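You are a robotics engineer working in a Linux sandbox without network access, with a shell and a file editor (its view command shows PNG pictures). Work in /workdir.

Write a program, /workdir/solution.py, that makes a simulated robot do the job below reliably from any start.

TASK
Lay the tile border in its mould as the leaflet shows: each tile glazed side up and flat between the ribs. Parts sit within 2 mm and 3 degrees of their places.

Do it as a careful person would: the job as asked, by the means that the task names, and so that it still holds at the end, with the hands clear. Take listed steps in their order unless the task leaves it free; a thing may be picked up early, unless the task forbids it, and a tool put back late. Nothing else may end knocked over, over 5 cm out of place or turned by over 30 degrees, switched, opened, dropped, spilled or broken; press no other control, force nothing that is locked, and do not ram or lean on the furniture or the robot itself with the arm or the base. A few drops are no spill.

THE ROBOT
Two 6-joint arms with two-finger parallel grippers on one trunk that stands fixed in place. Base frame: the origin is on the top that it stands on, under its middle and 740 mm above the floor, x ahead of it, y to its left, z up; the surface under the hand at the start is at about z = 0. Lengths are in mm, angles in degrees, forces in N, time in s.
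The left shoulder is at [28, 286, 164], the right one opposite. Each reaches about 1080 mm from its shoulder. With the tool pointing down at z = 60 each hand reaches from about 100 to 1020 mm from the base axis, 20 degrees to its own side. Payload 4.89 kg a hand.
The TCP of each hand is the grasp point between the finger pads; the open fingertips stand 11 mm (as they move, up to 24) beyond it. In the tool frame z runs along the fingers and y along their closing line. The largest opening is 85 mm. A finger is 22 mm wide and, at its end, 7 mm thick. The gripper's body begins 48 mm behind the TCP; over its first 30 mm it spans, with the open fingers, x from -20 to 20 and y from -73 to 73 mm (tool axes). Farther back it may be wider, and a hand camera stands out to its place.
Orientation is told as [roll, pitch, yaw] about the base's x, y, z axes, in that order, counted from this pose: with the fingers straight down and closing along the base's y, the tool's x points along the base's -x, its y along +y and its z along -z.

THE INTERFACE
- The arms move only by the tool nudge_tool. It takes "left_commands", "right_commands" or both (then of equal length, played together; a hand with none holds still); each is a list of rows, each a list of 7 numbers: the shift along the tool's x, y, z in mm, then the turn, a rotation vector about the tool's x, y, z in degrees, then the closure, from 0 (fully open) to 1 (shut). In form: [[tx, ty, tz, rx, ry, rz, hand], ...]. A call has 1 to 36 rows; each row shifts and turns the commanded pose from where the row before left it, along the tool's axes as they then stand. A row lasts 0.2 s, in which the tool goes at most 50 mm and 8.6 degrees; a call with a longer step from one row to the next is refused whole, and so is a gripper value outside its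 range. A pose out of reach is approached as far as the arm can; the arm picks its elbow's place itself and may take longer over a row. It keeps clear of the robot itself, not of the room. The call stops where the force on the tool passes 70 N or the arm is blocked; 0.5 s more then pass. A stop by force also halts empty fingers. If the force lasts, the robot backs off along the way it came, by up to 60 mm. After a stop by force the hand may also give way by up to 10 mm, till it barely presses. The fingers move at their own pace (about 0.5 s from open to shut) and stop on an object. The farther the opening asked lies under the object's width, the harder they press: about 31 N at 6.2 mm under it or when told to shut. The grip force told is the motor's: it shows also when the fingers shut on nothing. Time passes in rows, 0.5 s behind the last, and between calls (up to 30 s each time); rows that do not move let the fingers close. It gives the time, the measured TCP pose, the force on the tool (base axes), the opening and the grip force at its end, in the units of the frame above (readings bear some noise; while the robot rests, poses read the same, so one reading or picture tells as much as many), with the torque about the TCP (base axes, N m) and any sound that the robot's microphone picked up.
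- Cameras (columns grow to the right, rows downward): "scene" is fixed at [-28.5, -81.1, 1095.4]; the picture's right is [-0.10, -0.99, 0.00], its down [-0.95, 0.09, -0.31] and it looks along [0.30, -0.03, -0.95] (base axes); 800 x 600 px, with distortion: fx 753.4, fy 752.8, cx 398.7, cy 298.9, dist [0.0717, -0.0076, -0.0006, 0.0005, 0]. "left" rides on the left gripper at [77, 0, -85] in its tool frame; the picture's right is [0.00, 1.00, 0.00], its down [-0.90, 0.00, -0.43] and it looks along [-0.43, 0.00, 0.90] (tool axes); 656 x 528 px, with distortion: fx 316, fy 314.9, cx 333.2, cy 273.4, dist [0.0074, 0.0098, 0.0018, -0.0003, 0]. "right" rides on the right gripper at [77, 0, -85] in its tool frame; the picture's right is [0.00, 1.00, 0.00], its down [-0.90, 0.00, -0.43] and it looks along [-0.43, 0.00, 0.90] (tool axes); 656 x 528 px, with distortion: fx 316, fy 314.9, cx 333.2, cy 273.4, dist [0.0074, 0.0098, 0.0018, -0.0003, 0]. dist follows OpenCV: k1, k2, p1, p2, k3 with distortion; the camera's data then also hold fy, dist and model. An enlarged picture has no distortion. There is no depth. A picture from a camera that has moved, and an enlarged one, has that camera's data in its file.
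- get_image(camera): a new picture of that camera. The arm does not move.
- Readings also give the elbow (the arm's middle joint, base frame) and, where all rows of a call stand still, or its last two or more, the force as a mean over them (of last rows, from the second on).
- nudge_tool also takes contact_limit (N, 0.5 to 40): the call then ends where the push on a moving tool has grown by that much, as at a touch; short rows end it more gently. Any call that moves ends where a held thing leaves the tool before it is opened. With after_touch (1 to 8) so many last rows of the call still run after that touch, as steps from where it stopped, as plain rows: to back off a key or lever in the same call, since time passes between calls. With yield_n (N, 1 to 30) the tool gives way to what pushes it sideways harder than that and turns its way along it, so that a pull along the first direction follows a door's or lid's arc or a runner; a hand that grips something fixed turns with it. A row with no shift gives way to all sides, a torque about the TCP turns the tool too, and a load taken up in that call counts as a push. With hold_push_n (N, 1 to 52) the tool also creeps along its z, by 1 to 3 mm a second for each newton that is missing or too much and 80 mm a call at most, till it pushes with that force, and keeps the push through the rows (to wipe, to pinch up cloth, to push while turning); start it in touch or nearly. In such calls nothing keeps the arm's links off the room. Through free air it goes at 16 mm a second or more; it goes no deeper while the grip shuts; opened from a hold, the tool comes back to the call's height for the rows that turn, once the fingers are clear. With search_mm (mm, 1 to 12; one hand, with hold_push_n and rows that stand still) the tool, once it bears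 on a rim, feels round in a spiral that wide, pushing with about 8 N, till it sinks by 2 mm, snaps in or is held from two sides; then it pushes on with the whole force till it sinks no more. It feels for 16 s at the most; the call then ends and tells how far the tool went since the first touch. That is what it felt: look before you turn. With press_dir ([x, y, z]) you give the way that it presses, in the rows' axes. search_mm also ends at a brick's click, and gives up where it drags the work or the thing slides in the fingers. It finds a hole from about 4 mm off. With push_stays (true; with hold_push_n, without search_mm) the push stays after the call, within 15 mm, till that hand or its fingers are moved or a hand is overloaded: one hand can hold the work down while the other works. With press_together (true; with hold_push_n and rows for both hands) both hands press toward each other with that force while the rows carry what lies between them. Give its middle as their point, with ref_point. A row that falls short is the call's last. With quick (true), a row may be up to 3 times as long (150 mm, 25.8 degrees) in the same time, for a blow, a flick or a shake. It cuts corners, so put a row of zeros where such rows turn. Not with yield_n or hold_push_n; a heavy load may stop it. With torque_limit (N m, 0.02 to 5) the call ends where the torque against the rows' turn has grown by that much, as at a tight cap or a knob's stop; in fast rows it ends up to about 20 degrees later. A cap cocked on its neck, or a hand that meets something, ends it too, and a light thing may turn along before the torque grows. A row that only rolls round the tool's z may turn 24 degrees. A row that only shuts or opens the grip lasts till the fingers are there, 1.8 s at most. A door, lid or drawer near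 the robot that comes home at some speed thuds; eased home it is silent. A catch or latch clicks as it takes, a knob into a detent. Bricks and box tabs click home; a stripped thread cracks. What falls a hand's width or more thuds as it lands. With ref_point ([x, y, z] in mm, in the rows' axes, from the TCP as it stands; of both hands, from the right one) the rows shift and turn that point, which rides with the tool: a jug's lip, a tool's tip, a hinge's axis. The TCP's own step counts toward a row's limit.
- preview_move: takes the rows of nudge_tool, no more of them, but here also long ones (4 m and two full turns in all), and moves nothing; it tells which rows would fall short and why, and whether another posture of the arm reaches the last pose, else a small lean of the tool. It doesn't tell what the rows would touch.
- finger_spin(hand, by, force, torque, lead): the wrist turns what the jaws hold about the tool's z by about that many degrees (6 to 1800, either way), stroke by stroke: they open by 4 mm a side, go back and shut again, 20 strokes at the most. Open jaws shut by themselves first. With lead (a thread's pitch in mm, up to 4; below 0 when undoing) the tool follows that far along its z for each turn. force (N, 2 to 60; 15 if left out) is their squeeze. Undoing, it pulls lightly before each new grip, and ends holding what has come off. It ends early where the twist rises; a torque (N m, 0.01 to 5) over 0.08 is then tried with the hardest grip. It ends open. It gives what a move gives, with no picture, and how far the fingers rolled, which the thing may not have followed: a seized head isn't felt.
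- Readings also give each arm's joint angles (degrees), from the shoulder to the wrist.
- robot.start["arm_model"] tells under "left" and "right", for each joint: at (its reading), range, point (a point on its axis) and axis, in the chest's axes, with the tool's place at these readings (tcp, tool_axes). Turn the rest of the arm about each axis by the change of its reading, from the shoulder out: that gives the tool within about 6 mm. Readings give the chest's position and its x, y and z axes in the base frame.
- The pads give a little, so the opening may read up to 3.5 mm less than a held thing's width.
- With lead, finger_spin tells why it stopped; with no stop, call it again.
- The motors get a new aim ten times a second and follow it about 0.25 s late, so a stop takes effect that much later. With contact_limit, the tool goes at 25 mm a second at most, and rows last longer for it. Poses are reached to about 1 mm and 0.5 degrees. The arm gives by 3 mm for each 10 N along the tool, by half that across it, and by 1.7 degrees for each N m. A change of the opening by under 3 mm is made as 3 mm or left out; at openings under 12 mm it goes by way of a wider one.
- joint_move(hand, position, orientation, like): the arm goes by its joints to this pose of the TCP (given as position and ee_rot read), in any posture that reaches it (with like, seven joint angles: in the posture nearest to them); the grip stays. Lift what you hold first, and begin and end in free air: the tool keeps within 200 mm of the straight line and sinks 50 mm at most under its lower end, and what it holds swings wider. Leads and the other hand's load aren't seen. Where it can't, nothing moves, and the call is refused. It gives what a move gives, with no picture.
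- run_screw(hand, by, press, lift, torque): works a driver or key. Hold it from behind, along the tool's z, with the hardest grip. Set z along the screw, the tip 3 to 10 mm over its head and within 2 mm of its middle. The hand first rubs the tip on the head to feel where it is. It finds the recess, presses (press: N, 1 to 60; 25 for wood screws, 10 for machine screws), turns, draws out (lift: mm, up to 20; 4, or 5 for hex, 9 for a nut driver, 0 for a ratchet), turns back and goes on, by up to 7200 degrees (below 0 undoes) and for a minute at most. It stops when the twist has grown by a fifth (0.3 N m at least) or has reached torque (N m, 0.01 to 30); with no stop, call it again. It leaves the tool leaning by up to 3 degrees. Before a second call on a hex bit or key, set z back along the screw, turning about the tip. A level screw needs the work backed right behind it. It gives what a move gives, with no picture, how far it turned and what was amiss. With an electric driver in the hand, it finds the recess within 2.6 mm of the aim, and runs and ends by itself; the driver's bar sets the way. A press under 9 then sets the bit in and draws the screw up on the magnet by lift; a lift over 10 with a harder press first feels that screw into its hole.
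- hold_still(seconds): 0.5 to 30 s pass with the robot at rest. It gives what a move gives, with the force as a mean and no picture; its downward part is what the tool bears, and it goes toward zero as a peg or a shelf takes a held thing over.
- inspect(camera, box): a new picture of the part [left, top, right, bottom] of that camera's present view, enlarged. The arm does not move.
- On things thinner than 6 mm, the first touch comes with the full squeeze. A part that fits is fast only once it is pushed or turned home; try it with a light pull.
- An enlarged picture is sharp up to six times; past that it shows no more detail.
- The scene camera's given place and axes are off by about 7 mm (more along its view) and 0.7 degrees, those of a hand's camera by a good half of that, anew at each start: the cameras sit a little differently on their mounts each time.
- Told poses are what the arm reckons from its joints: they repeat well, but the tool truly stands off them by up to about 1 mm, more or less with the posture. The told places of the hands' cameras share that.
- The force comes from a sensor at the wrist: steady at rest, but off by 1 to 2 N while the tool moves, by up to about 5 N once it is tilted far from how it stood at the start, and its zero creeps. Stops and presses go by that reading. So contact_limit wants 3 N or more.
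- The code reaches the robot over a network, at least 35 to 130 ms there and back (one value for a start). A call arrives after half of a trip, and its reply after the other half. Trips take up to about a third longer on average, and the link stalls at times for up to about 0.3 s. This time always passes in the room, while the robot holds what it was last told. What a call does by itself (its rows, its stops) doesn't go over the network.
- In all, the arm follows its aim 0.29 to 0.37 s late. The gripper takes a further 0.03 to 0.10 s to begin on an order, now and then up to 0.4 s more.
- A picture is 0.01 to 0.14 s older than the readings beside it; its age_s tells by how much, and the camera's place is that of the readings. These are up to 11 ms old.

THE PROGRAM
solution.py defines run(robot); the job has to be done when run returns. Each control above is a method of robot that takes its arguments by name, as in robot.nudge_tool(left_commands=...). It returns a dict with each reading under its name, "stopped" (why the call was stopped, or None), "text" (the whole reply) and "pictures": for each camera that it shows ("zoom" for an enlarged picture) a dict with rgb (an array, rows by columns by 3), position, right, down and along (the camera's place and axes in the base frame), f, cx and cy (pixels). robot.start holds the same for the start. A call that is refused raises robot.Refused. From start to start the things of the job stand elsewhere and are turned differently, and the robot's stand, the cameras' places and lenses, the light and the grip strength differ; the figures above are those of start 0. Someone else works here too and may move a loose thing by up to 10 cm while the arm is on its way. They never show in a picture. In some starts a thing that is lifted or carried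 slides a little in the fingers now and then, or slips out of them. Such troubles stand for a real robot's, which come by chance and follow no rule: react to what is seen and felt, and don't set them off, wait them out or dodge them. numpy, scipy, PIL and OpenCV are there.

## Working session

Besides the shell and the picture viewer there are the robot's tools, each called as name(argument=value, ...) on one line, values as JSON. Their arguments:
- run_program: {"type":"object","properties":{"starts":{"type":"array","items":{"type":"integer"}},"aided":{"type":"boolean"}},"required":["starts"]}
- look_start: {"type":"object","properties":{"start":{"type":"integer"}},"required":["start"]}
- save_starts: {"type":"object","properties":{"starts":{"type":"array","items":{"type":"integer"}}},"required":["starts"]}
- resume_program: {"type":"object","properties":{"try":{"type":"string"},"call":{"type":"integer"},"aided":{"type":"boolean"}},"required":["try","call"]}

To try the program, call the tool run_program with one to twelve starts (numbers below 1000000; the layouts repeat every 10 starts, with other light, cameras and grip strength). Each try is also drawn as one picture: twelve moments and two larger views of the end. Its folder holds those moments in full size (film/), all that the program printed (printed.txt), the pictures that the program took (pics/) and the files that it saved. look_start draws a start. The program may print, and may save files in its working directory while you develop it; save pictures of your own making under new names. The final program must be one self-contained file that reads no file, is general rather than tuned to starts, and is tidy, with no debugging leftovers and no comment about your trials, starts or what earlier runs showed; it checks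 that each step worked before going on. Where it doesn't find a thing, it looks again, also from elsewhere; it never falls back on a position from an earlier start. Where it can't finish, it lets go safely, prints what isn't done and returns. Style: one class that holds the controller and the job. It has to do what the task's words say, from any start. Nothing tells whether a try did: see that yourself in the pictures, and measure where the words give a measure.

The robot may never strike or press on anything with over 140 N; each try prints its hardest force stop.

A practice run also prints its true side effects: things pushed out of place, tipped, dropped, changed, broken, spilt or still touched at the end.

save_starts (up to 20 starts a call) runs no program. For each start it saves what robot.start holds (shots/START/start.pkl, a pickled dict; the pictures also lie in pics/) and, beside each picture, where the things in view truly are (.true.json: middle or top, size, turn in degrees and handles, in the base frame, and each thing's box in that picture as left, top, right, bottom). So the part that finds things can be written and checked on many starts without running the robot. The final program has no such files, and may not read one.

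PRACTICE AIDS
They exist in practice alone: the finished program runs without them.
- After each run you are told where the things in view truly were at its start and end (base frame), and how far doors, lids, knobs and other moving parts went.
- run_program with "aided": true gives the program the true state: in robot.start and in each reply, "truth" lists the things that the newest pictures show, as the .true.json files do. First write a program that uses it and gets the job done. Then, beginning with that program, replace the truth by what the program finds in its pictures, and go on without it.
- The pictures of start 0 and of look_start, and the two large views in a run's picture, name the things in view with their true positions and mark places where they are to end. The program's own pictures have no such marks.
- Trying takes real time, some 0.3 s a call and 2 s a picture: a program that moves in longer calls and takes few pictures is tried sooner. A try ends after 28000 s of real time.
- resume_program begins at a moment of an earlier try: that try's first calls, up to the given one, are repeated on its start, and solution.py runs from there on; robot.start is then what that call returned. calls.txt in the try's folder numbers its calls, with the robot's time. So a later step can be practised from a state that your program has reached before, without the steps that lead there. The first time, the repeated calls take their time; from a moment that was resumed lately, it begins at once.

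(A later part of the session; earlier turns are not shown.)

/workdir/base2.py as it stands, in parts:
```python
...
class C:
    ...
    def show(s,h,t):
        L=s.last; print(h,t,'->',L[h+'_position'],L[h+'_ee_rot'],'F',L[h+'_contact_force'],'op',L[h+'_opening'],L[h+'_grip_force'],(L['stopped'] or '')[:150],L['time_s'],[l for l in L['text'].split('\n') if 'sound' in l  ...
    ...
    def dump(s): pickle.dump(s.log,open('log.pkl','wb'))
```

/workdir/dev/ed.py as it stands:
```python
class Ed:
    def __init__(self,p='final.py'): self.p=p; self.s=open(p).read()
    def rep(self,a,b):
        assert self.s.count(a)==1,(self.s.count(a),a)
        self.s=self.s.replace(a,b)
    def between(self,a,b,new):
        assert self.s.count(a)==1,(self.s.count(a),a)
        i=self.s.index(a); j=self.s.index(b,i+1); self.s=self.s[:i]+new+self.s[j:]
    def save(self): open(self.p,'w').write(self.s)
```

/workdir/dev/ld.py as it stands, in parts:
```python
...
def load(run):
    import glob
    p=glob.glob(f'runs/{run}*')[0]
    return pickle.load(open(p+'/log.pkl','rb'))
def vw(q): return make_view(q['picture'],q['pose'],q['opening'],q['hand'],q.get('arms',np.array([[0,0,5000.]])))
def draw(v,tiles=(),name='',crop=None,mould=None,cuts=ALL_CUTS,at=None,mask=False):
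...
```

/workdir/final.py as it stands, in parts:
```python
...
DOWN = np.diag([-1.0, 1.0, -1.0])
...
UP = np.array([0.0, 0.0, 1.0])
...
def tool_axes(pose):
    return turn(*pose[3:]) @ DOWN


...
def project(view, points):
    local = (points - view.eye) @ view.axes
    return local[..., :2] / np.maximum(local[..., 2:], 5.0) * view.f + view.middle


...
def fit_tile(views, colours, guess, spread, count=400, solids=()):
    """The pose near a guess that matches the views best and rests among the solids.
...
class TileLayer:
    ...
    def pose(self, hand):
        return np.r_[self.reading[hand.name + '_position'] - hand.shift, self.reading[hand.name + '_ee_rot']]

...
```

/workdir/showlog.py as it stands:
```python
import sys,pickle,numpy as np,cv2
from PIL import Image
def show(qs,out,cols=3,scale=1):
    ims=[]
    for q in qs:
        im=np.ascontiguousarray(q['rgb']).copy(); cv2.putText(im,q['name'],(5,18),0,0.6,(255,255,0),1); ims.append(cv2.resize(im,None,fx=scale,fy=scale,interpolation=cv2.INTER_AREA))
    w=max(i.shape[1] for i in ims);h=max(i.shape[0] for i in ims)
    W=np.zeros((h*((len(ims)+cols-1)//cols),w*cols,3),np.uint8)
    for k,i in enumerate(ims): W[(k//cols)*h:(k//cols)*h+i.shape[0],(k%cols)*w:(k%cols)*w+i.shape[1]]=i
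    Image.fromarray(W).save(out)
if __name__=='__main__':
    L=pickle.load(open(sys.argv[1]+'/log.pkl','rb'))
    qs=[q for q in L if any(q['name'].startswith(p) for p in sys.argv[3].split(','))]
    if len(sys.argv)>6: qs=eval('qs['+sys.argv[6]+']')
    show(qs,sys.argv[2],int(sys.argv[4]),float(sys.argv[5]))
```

View /workdir/my/a.png

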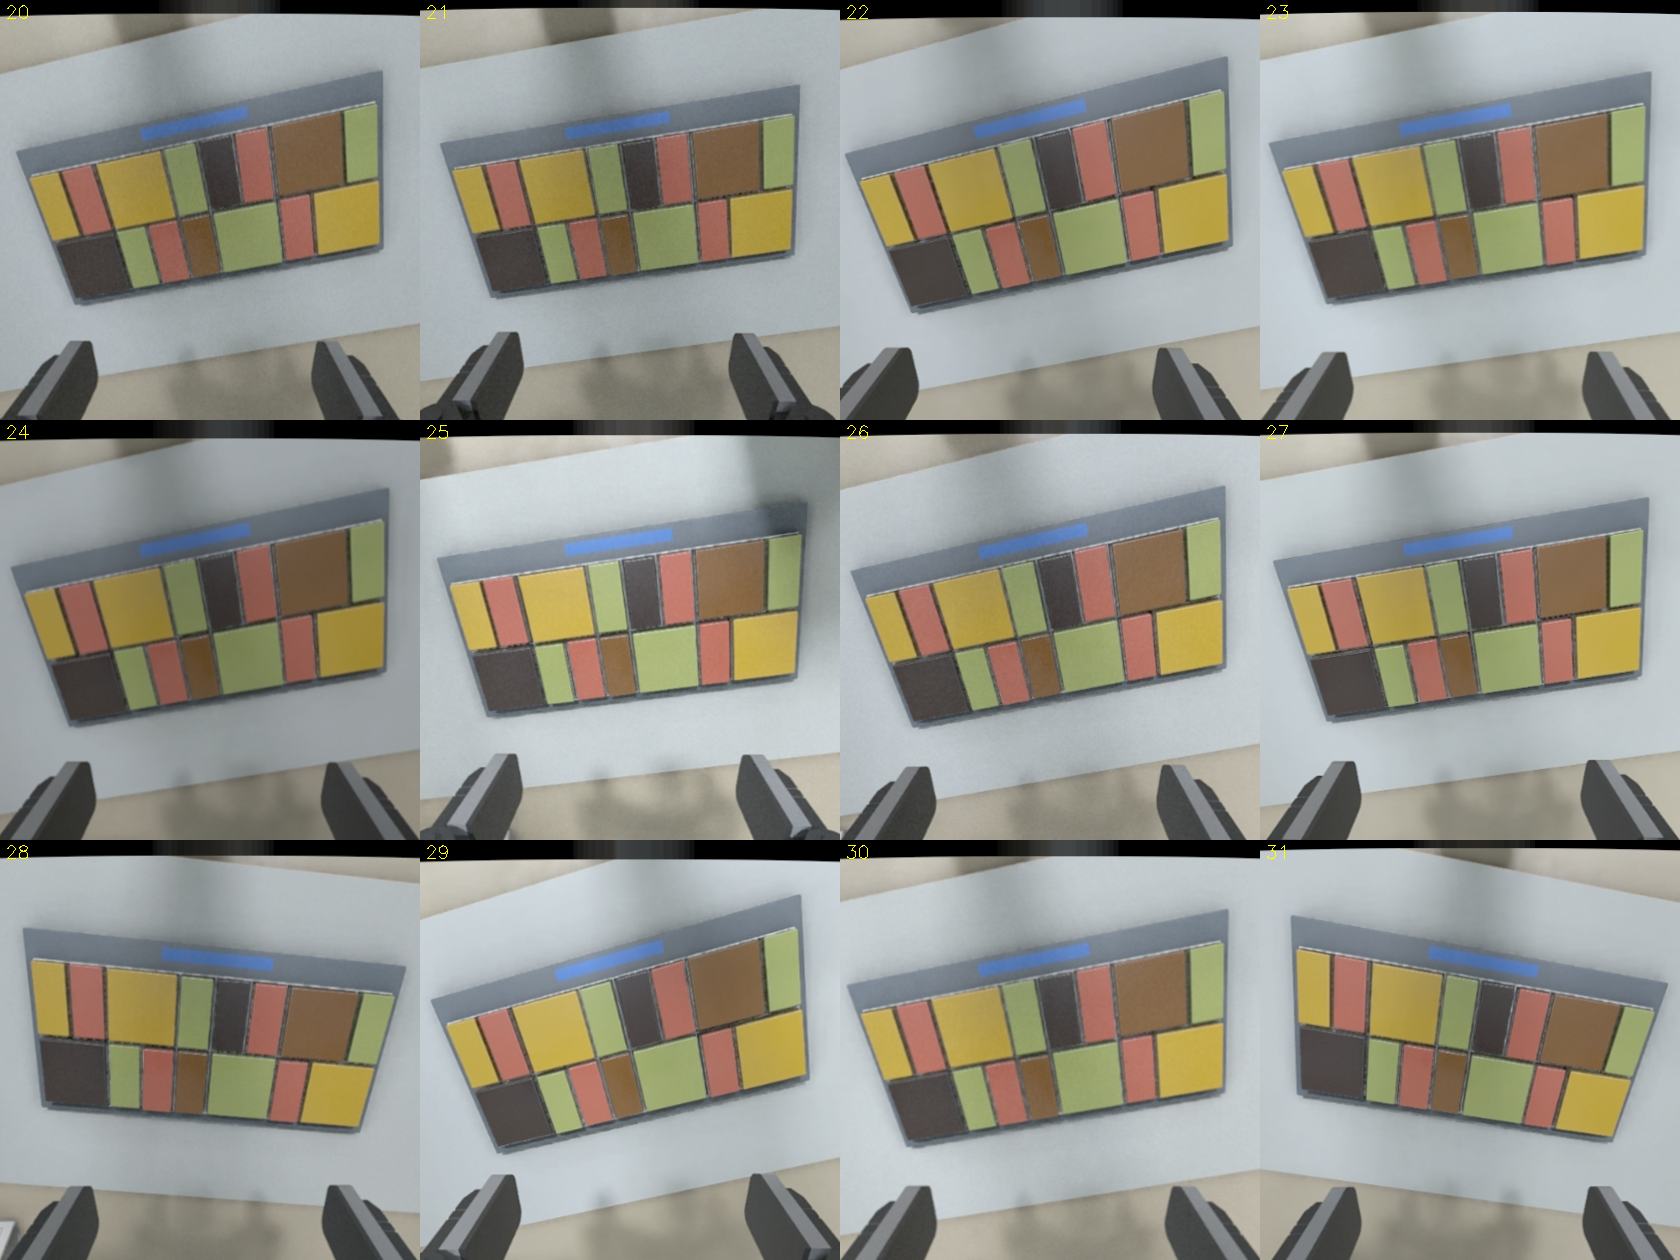

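```bash
cd /workdir && for s in 28 29 31; do echo "=========== $s"; grep -v -E '^   (mv|pic)' runs/013_start$s/trace.txt | grep -B9 -A9 '^< carry False' | cut -c1-170; done
```

```text
=========== 28
> try_cell cell(black,104.0,26.0) 0 t 309.6
> shift black49 [181. 312.  15.] yaw -55.1 tilt 0.0 e0.46 c0.60 t 313.0
> pick left black49 [181. 312.  15.] yaw -55.1 tilt 0.0 e0.46 c0.60 grip(w49.0 d2 op66.0 sqFalse) t 313.0
   fit black49 [179.  312.8  15. ] yaw -55.6 tilt 0.0 e0.56 c0.90 d [-2.   0.8  0. ]
< pick [-6.   0.  19.5]
> set_down left black49 [179.  312.8  15. ] yaw -55.6 tilt 0.0 e0.46 c0.60 grip(w49.0 d2 op66.0 sqFalse) [274.3 211.1  34.9   0.   25.  -10.1] black49 [271.6 211.6  15. ]
> scan left [228.8 264.4] 220   t 325.6
   find 3  [('black', 49)] 5.9s
       black49 [237.6 256.7  21.1] yaw -58.3 tilt 15.0 e0.50 c0.70
< carry False
< shift True
# call 251
> try_cell cell(black,104.0,26.0) 1 t 338.9
> shift black49 [237.6 256.7  21.1] yaw -58.3 tilt 15.0 e0.50 c0.70 t 338.9
> pick left black49 [237.6 256.7  21.1] yaw -58.3 tilt 15.0 e0.50 c0.70 grip(w49.0 d3 op66.0 sqFalse) t 338.9
   fit black49 [237.5 257.7  21.1] yaw -58.7 tilt 15.0 e0.57 c0.85 d [-0.  1.  0.]
< pick [ 0.1 -0.  18.2]
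> set_down left black49 [237.5 257.7  21.1] yaw -58.7 tilt 15.0 e0.50 c0.70 grip(w49.0 d3 op66.0 sqFalse) [275.4 214.   32.6   0.   14.1  33. ] black49 [271.6 211.6  15. 
< carry True
--
# call 311
> try_cell cell(brown,-78.0,-26.0) 0 t 416.8
> lay left brown49 [358.6 208.1  15. ] yaw -3.1 tilt 0.0 e0.59 c0.95 grip(w49.0 d3 op66.0 sqTrue) cell(brown,-78.0,-26.0) 87.14 t 420.8
> pick left brown49 [358.6 208.1  15. ] yaw -3.1 tilt 0.0 e0.59 c0.95 grip(w49.0 d3 op66.0 sqTrue) t 420.8
   fit brown49 [357.3 207.5  15. ] yaw -2.8 tilt 0.0 e0.56 c0.95 d [-1.3 -0.6  0. ]
< pick [-0.   0.  18.3]
> scan left [318.3 173.4] 220   t 431.5
   find 4  [('brown', 49)] 7.0s
       brown49 [334.1 191.8  15. ] yaw -91.0 tilt 0.0 e0.59 c0.96
< carry False
# call 330
> try_cell cell(brown,-78.0,-26.0) 1 t 441.1
> lay left brown49 [334.1 191.8  15. ] yaw -91.0 tilt 0.0 e0.59 c0.96 grip(w49.0 d3 op66.0 sqTrue) cell(brown,-78.0,-26.0) 87.14 t 441.1
> pick left brown49 [334.1 191.8  15. ] yaw -91.0 tilt 0.0 e0.59 c0.96 grip(w49.0 d3 op66.0 sqTrue) t 441.1
   fit brown49 [333.5 191.   15. ] yaw -90.9 tilt 0.0 e0.57 c0.95 d [-0.6 -0.8  0. ]
< pick [-0.1  0.  18. ]
< carry True
   fit brown49 [230.3  99.8  41.4] yaw 87.1 tilt 0.3 e0.54 c0.88 d [-0.3  2.5 -2.5]
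< see_held brown49 [230.3  97.3  43.9] yaw 87.1 tilt 0.3
--
> try_cell cell(black,-13.0,-26.0) 0 t 502.7
> shift black23 [ 166.9 -213.8   15. ] yaw 86.9 tilt 0.0 e0.54 c0.78 t 502.7
> pick right black23 [ 166.9 -213.8   15. ] yaw 86.9 tilt 0.0 e0.54 c0.78 grip(w49.0 d3 op66.0 sqFalse) t 502.7
   fit black23 [ 166.1 -213.7   15. ] yaw 87.2 tilt 0.0 e0.68 c0.92 d [-0.8  0.1  0. ]
< pick [-5.8 -0.  18.1]
> set_down right black23 [ 166.1 -213.7   15. ] yaw 87.2 tilt 0.0 e0.54 c0.78 grip(w49.0 d3 op66.0 sqFalse) [ 211.7 -178.9   34.1    0.    15.    86.9] black23 [ 211.8 -1
> scan right [ 165.9 -214.8] 220   t 514.3
   find 5  [('black', 23)] 6.9s
       black23 [ 171.  -202.2   15. ] yaw 83.0 tilt 0.0 e0.58 c0.93
< carry False
< shift True
# call 393
> try_cell cell(black,-13.0,-26.0) 1 t 524.7
> shift black23 [ 171.  -202.2   15. ] yaw 83.0 tilt 0.0 e0.58 c0.93 t 524.7
> pick right black23 [ 171.  -202.2   15. ] yaw 83.0 tilt 0.0 e0.58 c0.93 grip(w49.0 d3 op66.0 sqFalse) t 524.7
   fit black23 [ 170.7 -202.6   15. ] yaw 82.8 tilt 0.0 e0.68 c0.94 d [-0.3 -0.5  0. ]
< pick [-6.4  0.  17.9]
> set_down right black23 [ 170.7 -202.6   15. ] yaw 82.8 tilt 0.0 e0.58 c0.93 grip(w49.0 d3 op66.0 sqFalse) [ 211.6 -178.9   34.1   -0.    15.    83. ] black23 [ 211.8 -1
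< carry True
=========== 29
# call 252
> try_cell cell(brown,-78.0,-26.0) 0 t 313.9
> lay left brown49 [358.6 183.5  15. ] yaw 53.8 tilt 0.0 e0.60 c0.95 grip(w49.0 d3 op66.0 sqTrue) cell(brown,-78.0,-26.0) 92.15 t 313.9
> pick left brown49 [358.6 183.5  15. ] yaw 53.8 tilt 0.0 e0.60 c0.95 grip(w49.0 d3 op66.0 sqTrue) t 313.9
   fit brown49 [358.3 184.2  15. ] yaw 54.3 tilt 0.0 e0.57 c0.95 d [-0.3  0.7  0. ]
< pick [ 0.   0.  18.1]
> scan left [259.7  87.8] 220   t 323.9
   find 2  [('brown', 49)] 6.6s
       brown49 [230.   61.5  31.9] yaw 87.7 tilt 17.8 e0.58 c0.91
< carry False
# call 270
> try_cell cell(brown,-78.0,-26.0) 1 t 333.0
> shift brown49 [230.   61.5  31.9] yaw 87.7 tilt 17.8 e0.58 c0.91 t 333.0
> pick left brown49 [230.   61.5  31.9] yaw 87.7 tilt 17.8 e0.58 c0.91 grip(w49.0 d-1 op66.0 sqFalse) t 333.0
   fit brown49 [229.8  60.9  31.9] yaw 88.2 tilt 17.8 e0.66 c0.99 d [-0.2 -0.6  0. ]
< pick [ 0.1 -0.  22.5]
> set_down left brown49 [229.8  60.9  31.9] yaw 88.2 tilt 17.8 e0.58 c0.91 grip(w49.0 d-1 op66.0 sqFalse) [258.6 180.2  36.1   0.   17.7  87.7] brown49 [258.3 173.4  15. 
< carry True
< shift True
=========== 31
   fit black49 [262.1 207.6  15. ] yaw -0.1 tilt 0.0 e0.55 c0.92 d [0.1 0.5 0. ]
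< pick [-0.7  0.  18.4]
< carry True
   fit black49 [274.2 -98.   42.4] yaw 88.3 tilt 0.4 e0.45 c0.81 d [ 2.6 -8.  -0.5]
< see_held None
> set_down left black49 [262.1 207.6  15. ] yaw -0.1 tilt 0.0 grip(w49.0 d3 op66.0 sqTrue) [262.1 207.1  33.2   0.    0.   89.9] black49 [262.1 207.1  15. ] yaw -0.1 tilt
> scan left [266.9  65.3] 220   t 288.9
   find 2  [('black', 49)] 6.8s
       black49 [273.8  60.3  38.6] yaw 85.6 tilt 1.7 e0.50 c0.78
< carry False
# call 232
> try_cell cell(black,104.0,26.0) 2 t 298.1
> lay left black49 [273.8  60.3  38.6] yaw 85.6 tilt 1.7 e0.50 c0.78 grip(w49.0 d3 op66.0 sqTrue) cell(black,104.0,26.0) 88.08 t 298.1
> pick left black49 [273.8  60.3  38.6] yaw 85.6 tilt 1.7 e0.50 c0.78 grip(w49.0 d3 op66.0 sqTrue) t 298.1
   fit black49 [272.7  60.4  38.6] yaw 85.7 tilt 1.7 e0.51 c0.94 d [-1.   0.1  0. ]
< pick [ 0.4 -0.  18.6]
< carry True
   fit black49 [272.2 -87.9  38.6] yaw 88.1 tilt 0.0 e0.41 c0.90 d [ 0.3  3.6 -5.3]
< see_held black49 [272.2 -91.5  43.5] yaw 88.1 tilt 0.0
--
> try_cell cell(green,13.0,-26.0) 0 t 447.7
> shift green23 [180.8 211.1  15. ] yaw 88.8 tilt 0.0 e0.58 c0.83 t 451.2
> pick left green23 [180.8 211.1  15. ] yaw 88.8 tilt 0.0 e0.58 c0.83 grip(w49.0 d3 op66.0 sqFalse) t 451.2
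   fit green23 [180.5 211.2  15. ] yaw 87.2 tilt 0.0 e0.48 c0.95 d [-0.3  0.1  0. ]
< pick [ 6.1 -0.  18.3]
> set_down left green23 [180.5 211.2  15. ] yaw 87.2 tilt 0.0 e0.58 c0.83 grip(w49.0 d3 op66.0 sqFalse) [254.1 208.4  34.1   0.  -15.   88.8] green23 [254.1 207.4  15. ] 
> scan left [193.4 210.5] 220   t 462.3
   find 3  [('green', 23)] 6.2s
       green23 [195.6 201.2  15. ] yaw 83.2 tilt 0.0 e0.59 c0.94
< carry False
< shift True
# call 377
> try_cell cell(green,13.0,-26.0) 1 t 473.7
> lay left green23 [195.6 201.2  15. ] yaw 83.2 tilt 0.0 e0.59 c0.94 grip(w49.0 d3 op66.0 sqTrue) cell(green,13.0,-26.0) 88.11 t 473.7
> pick left green23 [195.6 201.2  15. ] yaw 83.2 tilt 0.0 e0.59 c0.94 grip(w49.0 d3 op66.0 sqTrue) t 473.7
   fit green23 [195.6 200.5  15. ] yaw 83.9 tilt 0.0 e0.57 c0.90 d [ 0.  -0.8  0. ]
< pick [-0.   0.  17.5]
< carry True
   fit green23 [222.7   1.2  43.3] yaw 87.9 tilt 0.3 e0.51 c0.91 d [ 0.4 -0.2 -1. ]
```

```bash
cd /workdir && cat runs/013_start*/trace.txt | grep '^< touch' | awk '{print $3}' | sort -n | awk '{a[NR]=$1} END{for(i=1;i<=NR;i++) printf "%s ", a[i]; print ""}' | cut -c1-1500; echo; for s in 22 31; do grep -v -E '^   (mv|pic)' runs/013_start$s/trace.txt | grep -B4 -A2 'see_held None' | cut -c1-170; done; echo; cat runs/013_start*/trace.txt | grep '^   mould' | sed 's/.*\] \([0-9.]*\) n\([0-9]*\).*/\1/' | sort -n | head -12 | tr '\n' ' '
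```

```text
18.50 18.50 18.60 18.60 18.70 18.70 18.70 18.80 18.80 18.90 18.90 19.00 19.00 19.00 19.00 19.00 19.00 19.10 19.10 19.20 19.30 19.30 19.30 19.40 30.40 30.60 30.60 30.60 30.60 30.70 30.70 30.70 30.70 30.70 30.70 30.70 30.70 30.70 30.70 30.70 30.70 30.70 30.70 30.80 30.80 30.80 30.80 30.80 30.80 30.80 30.80 30.80 30.80 30.80 30.80 30.80 30.80 30.80 30.80 30.80 30.80 30.80 30.80 30.80 30.80 30.80 30.80 30.80 30.80 30.80 30.90 30.90 30.90 30.90 30.90 30.90 30.90 30.90 30.90 30.90 30.90 30.90 30.90 30.90 30.90 30.90 30.90 30.90 30.90 30.90 30.90 30.90 30.90 30.90 30.90 30.90 30.90 30.90 30.90 30.90 30.90 30.90 30.90 30.90 30.90 30.90 30.90 30.90 30.90 30.90 30.90 30.90 31.00 31.00 31.00 31.00 31.00 31.00 31.00 31.00 31.00 31.00 31.00 31.00 31.00 31.00 31.00 31.00 31.00 31.00 31.00 31.00 31.00 31.00 31.00 31.00 31.00 31.00 31.00 31.00 31.00 31.00 31.00 31.00 31.00 31.00 31.00 31.00 31.00 31.00 31.00 31.00 31.00 31.00 31.00 31.00 31.00 31.00 31.00 31.10 31.10 31.10 31.10 31.10 31.10 31.10 31.10 31.10 31.10 31.10 31.10 31.10 31.10 31.10 31.10 31.10 31.10 31.10 31.10 31.10 31.10 31.10 31.10 31.10 31.10 31.10 31.10 31.10 31.10 31.10 31.10 31.10 31.10 31.10 31.20 31.20 31.20 31.20 31.20 31.20 31.20 31.30 31.30 31.40 

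   fit black49 [262.2 218.9  15. ] yaw 2.0 tilt 0.0 e0.64 c0.92 d [-0.4  0.9  0. ]
< pick [-0.2 -0.  18.4]
< carry True
   fit black49 [289.4 -71.1  42. ] yaw 91.6 tilt 0.1 e0.51 c0.78 d [-0.6  5.7 -1.9]
< see_held None
> set_down left black49 [262.2 218.9  15. ] yaw 2.0 tilt 0.0 grip(w49.0 d3 op66.0 sqTrue) [262.6 218.1  33.2   0.    0.   92. ] black49 [262.6 218.1  15. ] yaw 2.0 tilt 0
< carry True
--
   fit black49 [262.2 218.9  15. ] yaw 2.0 tilt 0.0 e0.63 c0.93 d [-0.3  0.8  0. ]
< pick [-0.1 -0.  17.9]
< carry True
   fit black49 [289.5 -71.1  41.3] yaw 91.7 tilt 0.1 e0.52 c0.77 d [-0.5  6.  -2.2]
< see_held None
> set_down left black49 [262.2 218.9  15. ] yaw 2.0 tilt 0.0 grip(w49.0 d3 op66.0 sqTrue) [262.6 218.1  33.2   0.    0.   92. ] black49 [262.6 218.1  15. ] yaw 2.0 tilt 0
< carry True
   fit black49 [262.1 207.6  15. ] yaw -0.1 tilt 0.0 e0.55 c0.92 d [0.1 0.5 0. ]
< pick [-0.7  0.  18.4]
< carry True
   fit black49 [274.2 -98.   42.4] yaw 88.3 tilt 0.4 e0.45 c0.81 d [ 2.6 -8.  -0.5]
< see_held None
> set_down left black49 [262.1 207.6  15. ] yaw -0.1 tilt 0.0 grip(w49.0 d3 op66.0 sqTrue) [262.1 207.1  33.2   0.    0.   89.9] black49 [262.1 207.1  15. ] yaw -0.1 tilt
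> scan left [266.9  65.3] 220   t 288.9

0.60 0.60 0.60 0.60 0.60 0.67 0.67 0.67 0.70 0.70 0.70 0.70 
```

```bash
cd /workdir && grep -B2 -E 'see_held (None|black49)' runs/013_start*/trace.txt | grep -E 'pic|fit|see_held' | cut -c6-150
```

```text
013_start20/trace.txt-   pic 40
013_start20/trace.txt-   fit black49 [272.7 -89.   42. ] yaw 89.0 tilt 0.2 e0.57 c0.67 d [ 0.3  0.6 -1. ]
013_start20/trace.txt:< see_held black49 [272.8 -89.6  42.8] yaw 89.0 tilt 0.2
013_start21/trace.txt-   pic 41
013_start21/trace.txt-   fit black49 [269.7 -88.5  39.6] yaw 87.9 tilt 0.3 e0.42 c0.92 d [-0.   3.8 -4.1]
013_start21/trace.txt:< see_held black49 [269.6 -92.3  43.7] yaw 87.9 tilt 0.3
013_start22/trace.txt-   pic 40
013_start22/trace.txt-   fit black49 [289.4 -71.1  42. ] yaw 91.6 tilt 0.1 e0.51 c0.78 d [-0.6  5.7 -1.9]
013_start22/trace.txt:< see_held None
013_start22/trace.txt-   pic 42
013_start22/trace.txt-   fit black49 [289.5 -71.1  41.3] yaw 91.7 tilt 0.1 e0.52 c0.77 d [-0.5  6.  -2.2]
013_start22/trace.txt:< see_held None
013_start22/trace.txt-   pic 44
013_start22/trace.txt-   fit black49 [289.7 -74.6  38.6] yaw 91.7 tilt 0.0 e0.41 c0.89 d [ 0.2  4.  -4.2]
013_start22/trace.txt:< see_held black49 [289.8 -78.7  42.8] yaw 91.7 tilt 0.0
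013_start23/trace.txt-   pic 40
013_start23/trace.txt-   fit black49 [274.8 -81.7  39.4] yaw 87.7 tilt 0.1 e0.42 c0.87 d [ 1.1  3.3 -4.4]
013_start23/trace.txt:< see_held black49 [274.5 -85.   43.8] yaw 87.7 tilt 0.1
013_start24/trace.txt-   pic 40
013_start24/trace.txt-   fit black49 [269.3 -91.1  42.3] yaw 88.6 tilt 0.2 e0.57 c0.67 d [ 0.2  0.5 -1.7]
013_start24/trace.txt:< see_held black49 [269.1 -91.5  42.9] yaw 88.6 tilt 0.2
013_start25/trace.txt-   pic 41
013_start25/trace.txt-   fit black49 [281.4  23.6  39.9] yaw 86.6 tilt 0.1 e0.45 c0.91 d [ 0.4  3.7 -4.2]
013_start25/trace.txt:< see_held black49 [280.9  19.9  44.1] yaw 86.6 tilt 0.1
013_start26/trace.txt-   pic 40
013_start26/trace.txt-   fit black49 [285.9 -80.   44.3] yaw 90.2 tilt 0.1 e0.37 c0.89 d [0.6 2.6 0.9]
013_start26/trace.txt:< see_held black49 [285.6 -82.6  43.4] yaw 90.2 tilt 0.1
013_start27/trace.txt-   pic 45
013_start27/trace.txt-   fit black49 [269.  -80.8  39.2] yaw 86.6 tilt 0.1 e0.42 c0.85 d [-0.2  3.1 -4.1]
013_start27/trace.txt:< see_held black49 [268.8 -83.9  43.3] yaw 86.6 tilt 0.1
013_start28/trace.txt-   pic 49
013_start28/trace.txt-   fit black49 [272.9 -84.7  40. ] yaw 87.0 tilt 0.2 e0.38 c0.89 d [-0.   4.  -3.5]
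013_start28/trace.txt:< see_held black49 [272.6 -88.7  43.5] yaw 87.0 tilt 0.2
013_start29/trace.txt-   pic 40
013_start29/trace.txt-   fit black49 [ 287.1 -119.2   40.3] yaw 92.0 tilt 0.3 e0.41 c0.88 d [ 0.6  3.3 -3.5]
013_start29/trace.txt:< see_held black49 [ 286.9 -122.5   43.8] yaw 92.0 tilt 0.3
013_start30/trace.txt-   pic 40
013_start30/trace.txt-   fit black49 [274.4 -85.9  40.1] yaw 89.1 tilt 0.1 e0.45 c0.88 d [ 0.7  3.2 -3.6]
013_start30/trace.txt:< see_held black49 [274.4 -89.1  43.7] yaw 89.1 tilt 0.1
013_start31/trace.txt-   pic 40
013_start31/trace.txt-   fit black49 [274.2 -98.   42.4] yaw 88.3 tilt 0.4 e0.45 c0.81 d [ 2.6 -8.  -0.5]
013_start31/trace.txt:< see_held None
013_start31/trace.txt-   pic 45
013_start31/trace.txt-   fit black49 [272.2 -87.9  38.6] yaw 88.1 tilt 0.0 e0.41 c0.90 d [ 0.3  3.6 -5.3]
013_start31/trace.txt:< see_held black49 [272.2 -91.5  43.5] yaw 88.1 tilt 0.0
```

```bash
cd /workdir && cat > dev/a13.py <<'E'
from ld import *
out=[]
for s in sys.argv[1:]:
    run,i=s.split(':'); L,FN=load(run); v=vw(L[int(i)]); axes=tool_axes(v.pose)
    held=Record(centre=v.pose[:3]+axes@[0,0,18.3],axes=axes@DOWN,size=np.array([49,49,12.]),glaze='black')
    whole=Record(**{**vars(v),'sight':v.frame,'slopes':{}})
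    fit=fit_tile([whole],[v.glaze['black']*v.sight],held,(8,8,8,0,0,0))
    print(s,(fit.centre-held.centre)@axes,fit.edge,fit.colour)
    for T in ([],[held],[fit]):
        d=draw(v,T,s,crop=200,at=held.centre); d['rgb']=cv2.resize((255*(d['rgb']/255.)**0.7).astype(np.uint8),None,fx=2,fy=2,interpolation=cv2.INTER_CUBIC); out.append(d)
    g=dict(rgb=np.repeat((cv2.getRectSubPix(v.glaze['black'].astype(np.float32)*v.sight,(200,200),tuple(map(float,project(v,held.centre))))*255).astype(np.uint8)[...,None],3,2),name='map'); g['rgb']=cv2.resize(g['rgb'],None,fx=2,fy=2); out.append(g)
showlog.show(out,'my/a.png',4,1.0)
E
python dev/a13.py 013_start22:40 013_start21:41 013_start20:40 013_start31:40
```

```text
013_start22:40 [-6.02  0.46  2.  ] 0.5115502968753464 0.7762135252952024
013_start21:41 [-3.73  0.2   4.21] 0.42175796857236486 0.9239301326859526
013_start20:40 [-4.36 -0.69  4.09] 0.4225539630973823 0.8686501914928328
013_start31:40 [ 7.84 -0.48 -0.54] 0.4366173858237466 0.9165888078221883
```

View /workdir/my/a.png

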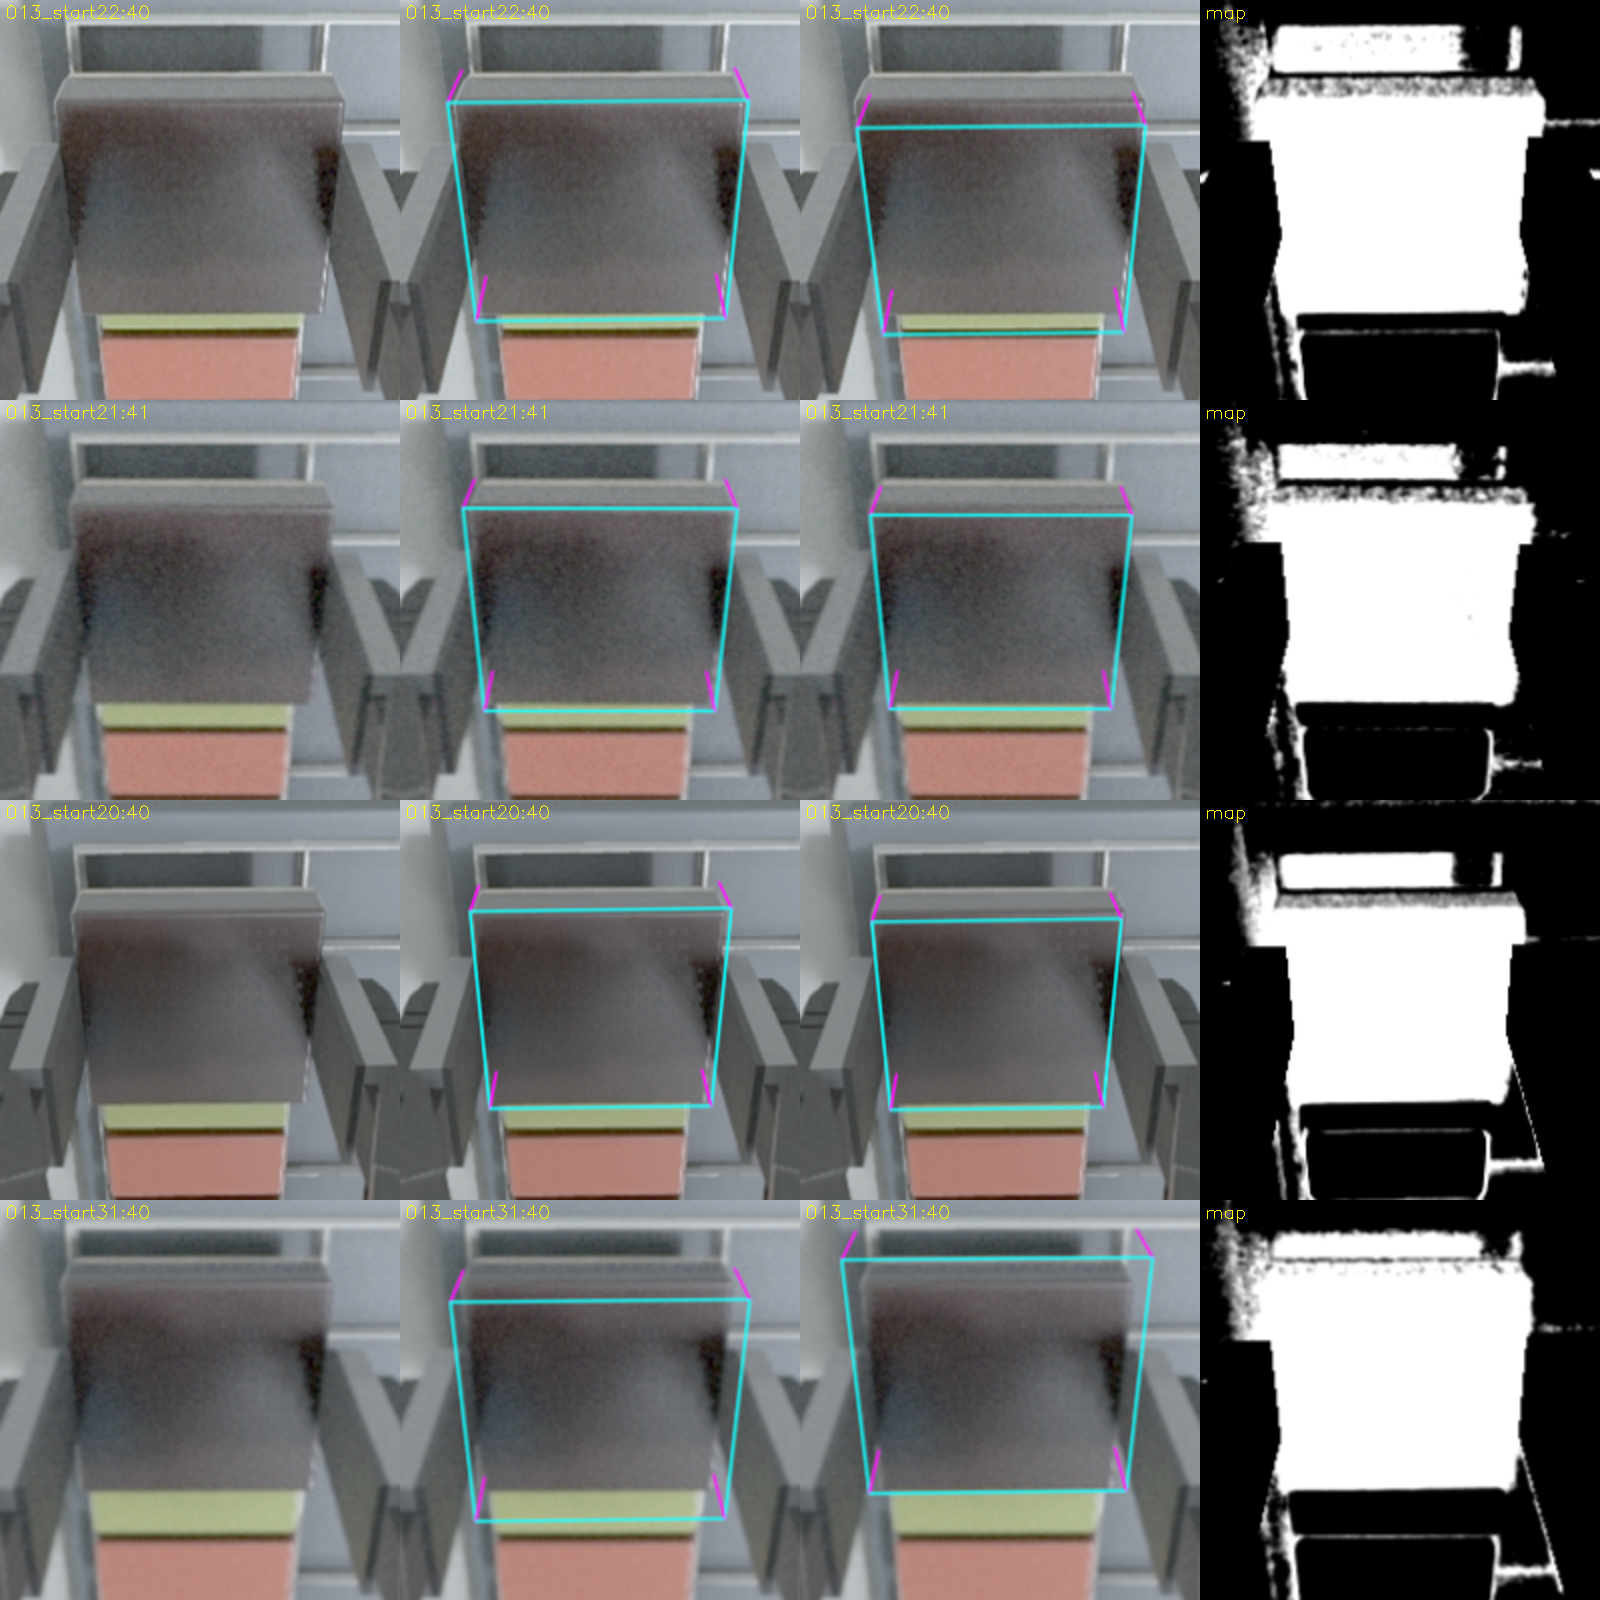

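```bash
cd /workdir && cat > dev/a14.py <<'E'
from ld import *
import glob,re,os
from multiprocessing import Pool
def cases(p):
    L,_=pickle.load(open(p+'/log.pkl','rb')); out=[]
    for l in open(p+'/trace.txt'):
        if l.startswith('> lay'): m=re.match(r'> lay \w+ ([a-z]+)(\d+)',l); g,w=m[1],float(m[2])
        if l.startswith('< pick ['): off=np.array(l[8:].strip().strip(']').split(),float)
        if l.startswith('   pic'): i=int(l.split()[1])
        if l.startswith('< see_held'):
            v=vw(L[i]); axes=tool_axes(v.pose)
            held=Record(centre=v.pose[:3]+axes@off,axes=axes@DOWN,size=np.array([w,49,12.]),glaze=g)
            whole=Record(**{**vars(v),'sight':v.frame,'slopes':{}})
            row=[]
            for sp,dz in (((8,8,8),0),((2,2,7),4)):
                guess=Record(**{**vars(held),'centre':held.centre-dz*UP})
                fit=fit_tile([whole],[v.glaze[g]*v.sight],guess,sp+(0,0,0))
                f,s,d=(fit.centre-held.centre)@axes
                row.append([f,s,d,d+f*(off[2]+85)/77,fit.edge,fit.colour])
            out.append((os.path.basename(p),i,g,w,L[i]['hand'].name,np.array(row)))
    return out
if __name__=='__main__':
    ps=[p for a in sys.argv[1:] for p in sorted(glob.glob(f'runs/{a}*'))]
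    with Pool(4) as P: R=sum(P.map(cases,ps),[])
    pickle.dump(R,open('my/held.pkl','wb'))
E
nproc; time python dev/a14.py 013 012; python - <<'E'
import pickle,numpy as np
np.set_printoptions(precision=2,suppress=True,linewidth=200)
R=pickle.load(open('/workdir/my/held.pkl','rb')); print(len(R))
for r in R:
    a=r[-1]
    if abs(a[:,3]).max()>2.2 or a[:,4].min()<0.38 or a[:,5].min()<0.55 or abs(a[:,1]).max()>1.5: print(*r[:5],a[0],a[1])
A=np.array([r[-1] for r in R]); print(np.percentile(A,[0,5,50,95,100],axis=0).transpose(1,0,2))
E
```

```text
2
246
013_start20 43 green 23.0 right [1.11 0.15 1.24 2.73 0.63 0.98] [1.29 0.21 0.93 2.65 0.63 0.98]
013_start22 33 red 23.0 right [-2.69 -0.6   5.72  2.11  0.56  1.  ] [-2.   -0.58  4.98  2.29  0.54  1.  ]
013_start22 40 black 49.0 left [-5.79  0.47  1.86 -5.91  0.51  0.78] [-0.28  0.18  1.28  0.9   0.58  0.66]
013_start22 42 black 49.0 left [-5.92  0.42  2.14 -5.76  0.51  0.77] [-0.27  0.28  1.34  0.98  0.58  0.68]
013_start24 65 yellow 49.0 left [1.22 0.37 1.01 2.64 0.65 1.  ] [1.25 0.37 0.99 2.66 0.65 1.  ]
013_start26 40 black 49.0 left [-2.44 -0.52 -0.9  -4.18  0.35  0.91] [-0.1  -0.06  0.37  0.23  0.59  0.69]
013_start28 29 red 23.0 right [0.03 0.38 2.23 2.27 0.6  1.  ] [0.16 0.36 2.06 2.26 0.6  1.  ]
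013_start29 27 green 49.0 left [ 0.41 -0.33  5.87  6.42  0.63  0.92] [ 0.44 -0.31  5.84  6.44  0.63  0.92]
013_start31 40 black 49.0 left [ 7.92 -2.83  0.48 11.12  0.45  0.81] [ 1.03 -1.13  6.41  7.78  0.49  0.71]
013_start31 45 black 49.0 left [-3.6  -0.15  5.22  0.38  0.42  0.9 ] [ 0.34 -0.34  2.56  3.02  0.48  0.69]
012_start15 21 yellow 49.0 left [ 1.08 -0.63  0.99  2.44  0.67  1.  ] [-0.8  -0.67  1.98  0.92  0.65  1.  ]
012_start4 30 red 23.0 right [0.12 0.19 3.84 4.   0.57 1.  ] [-1.99  0.23  5.11  2.44  0.56  1.  ]
012_start4 66 black 49.0 left [-4.58  1.09  5.29 -0.88  0.35  0.89] [-0.48  0.74  1.46  0.81  0.54  0.67]
012_start4 68 black 49.0 left [ 7.71 -1.35  0.6  10.94  0.53  0.87] [-0.53  0.26  8.19  7.47  0.53  0.66]
012_start4 73 green 23.0 right [0.39 0.54 3.32 3.84 0.56 0.98] [0.41 0.52 3.29 3.84 0.56 0.98]
012_start4 92 black 23.0 right [-5.87 -1.32  8.03  0.14  0.47  0.85] [1.46 0.5  0.76 2.73 0.55 0.66]
012_start4 115 yellow 49.0 left [0.19 0.46 3.77 4.03 0.64 1.  ] [0.18 0.5  3.8  4.05 0.64 1.  ]
[[[-7.06 -2.83 -0.9  -5.91  0.35  0.65]
  [-4.5  -0.85  0.27 -1.33  0.45  0.75]
  [-1.28  0.07  1.7   0.24  0.59  0.96]
  [ 0.71  0.88  5.27  1.97  0.68  1.  ]
  [ 7.92  1.1   8.03 11.12  0.71  1.  ]]

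 [[-2.04 -1.17 -0.38 -1.74  0.48  0.63]
  [-2.01 -0.79  0.22 -0.97  0.52  0.67]
  [-0.53  0.1   1.45  0.48  0.59  0.96]
  [ 0.69  0.84  2.83  2.12  0.67  1.  ]
  [ 1.57  1.03  8.19  7.78  0.71  1.  ]]]
real	0m42.517s
user	1m15.743s
sys	0m4.005s
```

```bash
cd /workdir && python - <<'E'
import sys; sys.path.insert(0,'dev')
from ed import Ed
e=Ed()
e.rep("""        fit = fit_tile([whole], [view.glaze[tile.glaze] * view.sight], held, (8, 8, 8, 0, 0, 0))
""","""        lower = Record(**{**vars(held), 'centre': held.centre - 4 * UP})
        fit = fit_tile([whole], [view.glaze[tile.glaze] * view.sight], lower, (2, 2, 7, 0, 0, 0))
""")
e.rep("if fit.colour > 0.75 and abs(sideways) < 2:","if fit.colour > 0.75:")
e.rep('''"""The held tile as the view shows it, or None if it doesn't sit squarely in the jaws any more."""''',
      '''"""The held tile, which may have slid down, as the view shows it; None if it no longer sits squarely."""''')
e.save()
E
grep -n -A20 'def see_held' final.py; awk 'length>120' final.py; python -c "import final" && cp final.py solution.py && cmp final.py solution.py && grep -n -E 'open\(|pickle|truth|import ' solution.py
```

```text
1065:    def see_held(self, hand, view, tile, offset):
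1066-        """The held tile, which may have slid down, as the view shows it; None if it no longer sits squarely."""
1067-        axes = tool_axes(view.pose)
1068-        held = Record(centre=view.pose[:3] + axes @ offset, axes=axes @ DOWN, size=tile.size, glaze=tile.glaze)
1069-        whole = Record(**{**vars(view), 'sight': view.frame, 'slopes': {}})
1070-        lower = Record(**{**vars(held), 'centre': held.centre - 4 * UP})
1071-        fit = fit_tile([whole], [view.glaze[tile.glaze] * view.sight], lower, (2, 2, 7, 0, 0, 0))
1072-        forward, sideways, down = (fit.centre - held.centre) @ axes
1073-        # The depth is poorly seen, so a shift forward counts as the slide down that would look the same.
1074-        slide = down + forward * (offset[2] - CAMERA[2]) / CAMERA[0]
1075-        if fit.edge < 0.35 or fit.colour < 0.2 or not -4.5 < slide < 9:
1076-            return None
1077-        if fit.colour > 0.75:
1078-            hand.jaw_offsets.append(sideways)
1079-        held.centre = held.centre + axes @ [0, np.median(hand.jaw_offsets or [0]), max(slide, 0)]
1080-        return held
1081-
1082-    def lay(self, hand, tile, grip, cell, yaw):
1083-        """Take a tile with a square grip and put it into its cell."""
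1084-        offset = self.pick(hand, tile, grip)
1085-        if offset is None:
9:import itertools
10:from types import SimpleNamespace as Record
12:import cv2
13:import numpy as np
14:from scipy.optimize import least_squares
15:from scipy.spatial.transform import Rotation
```

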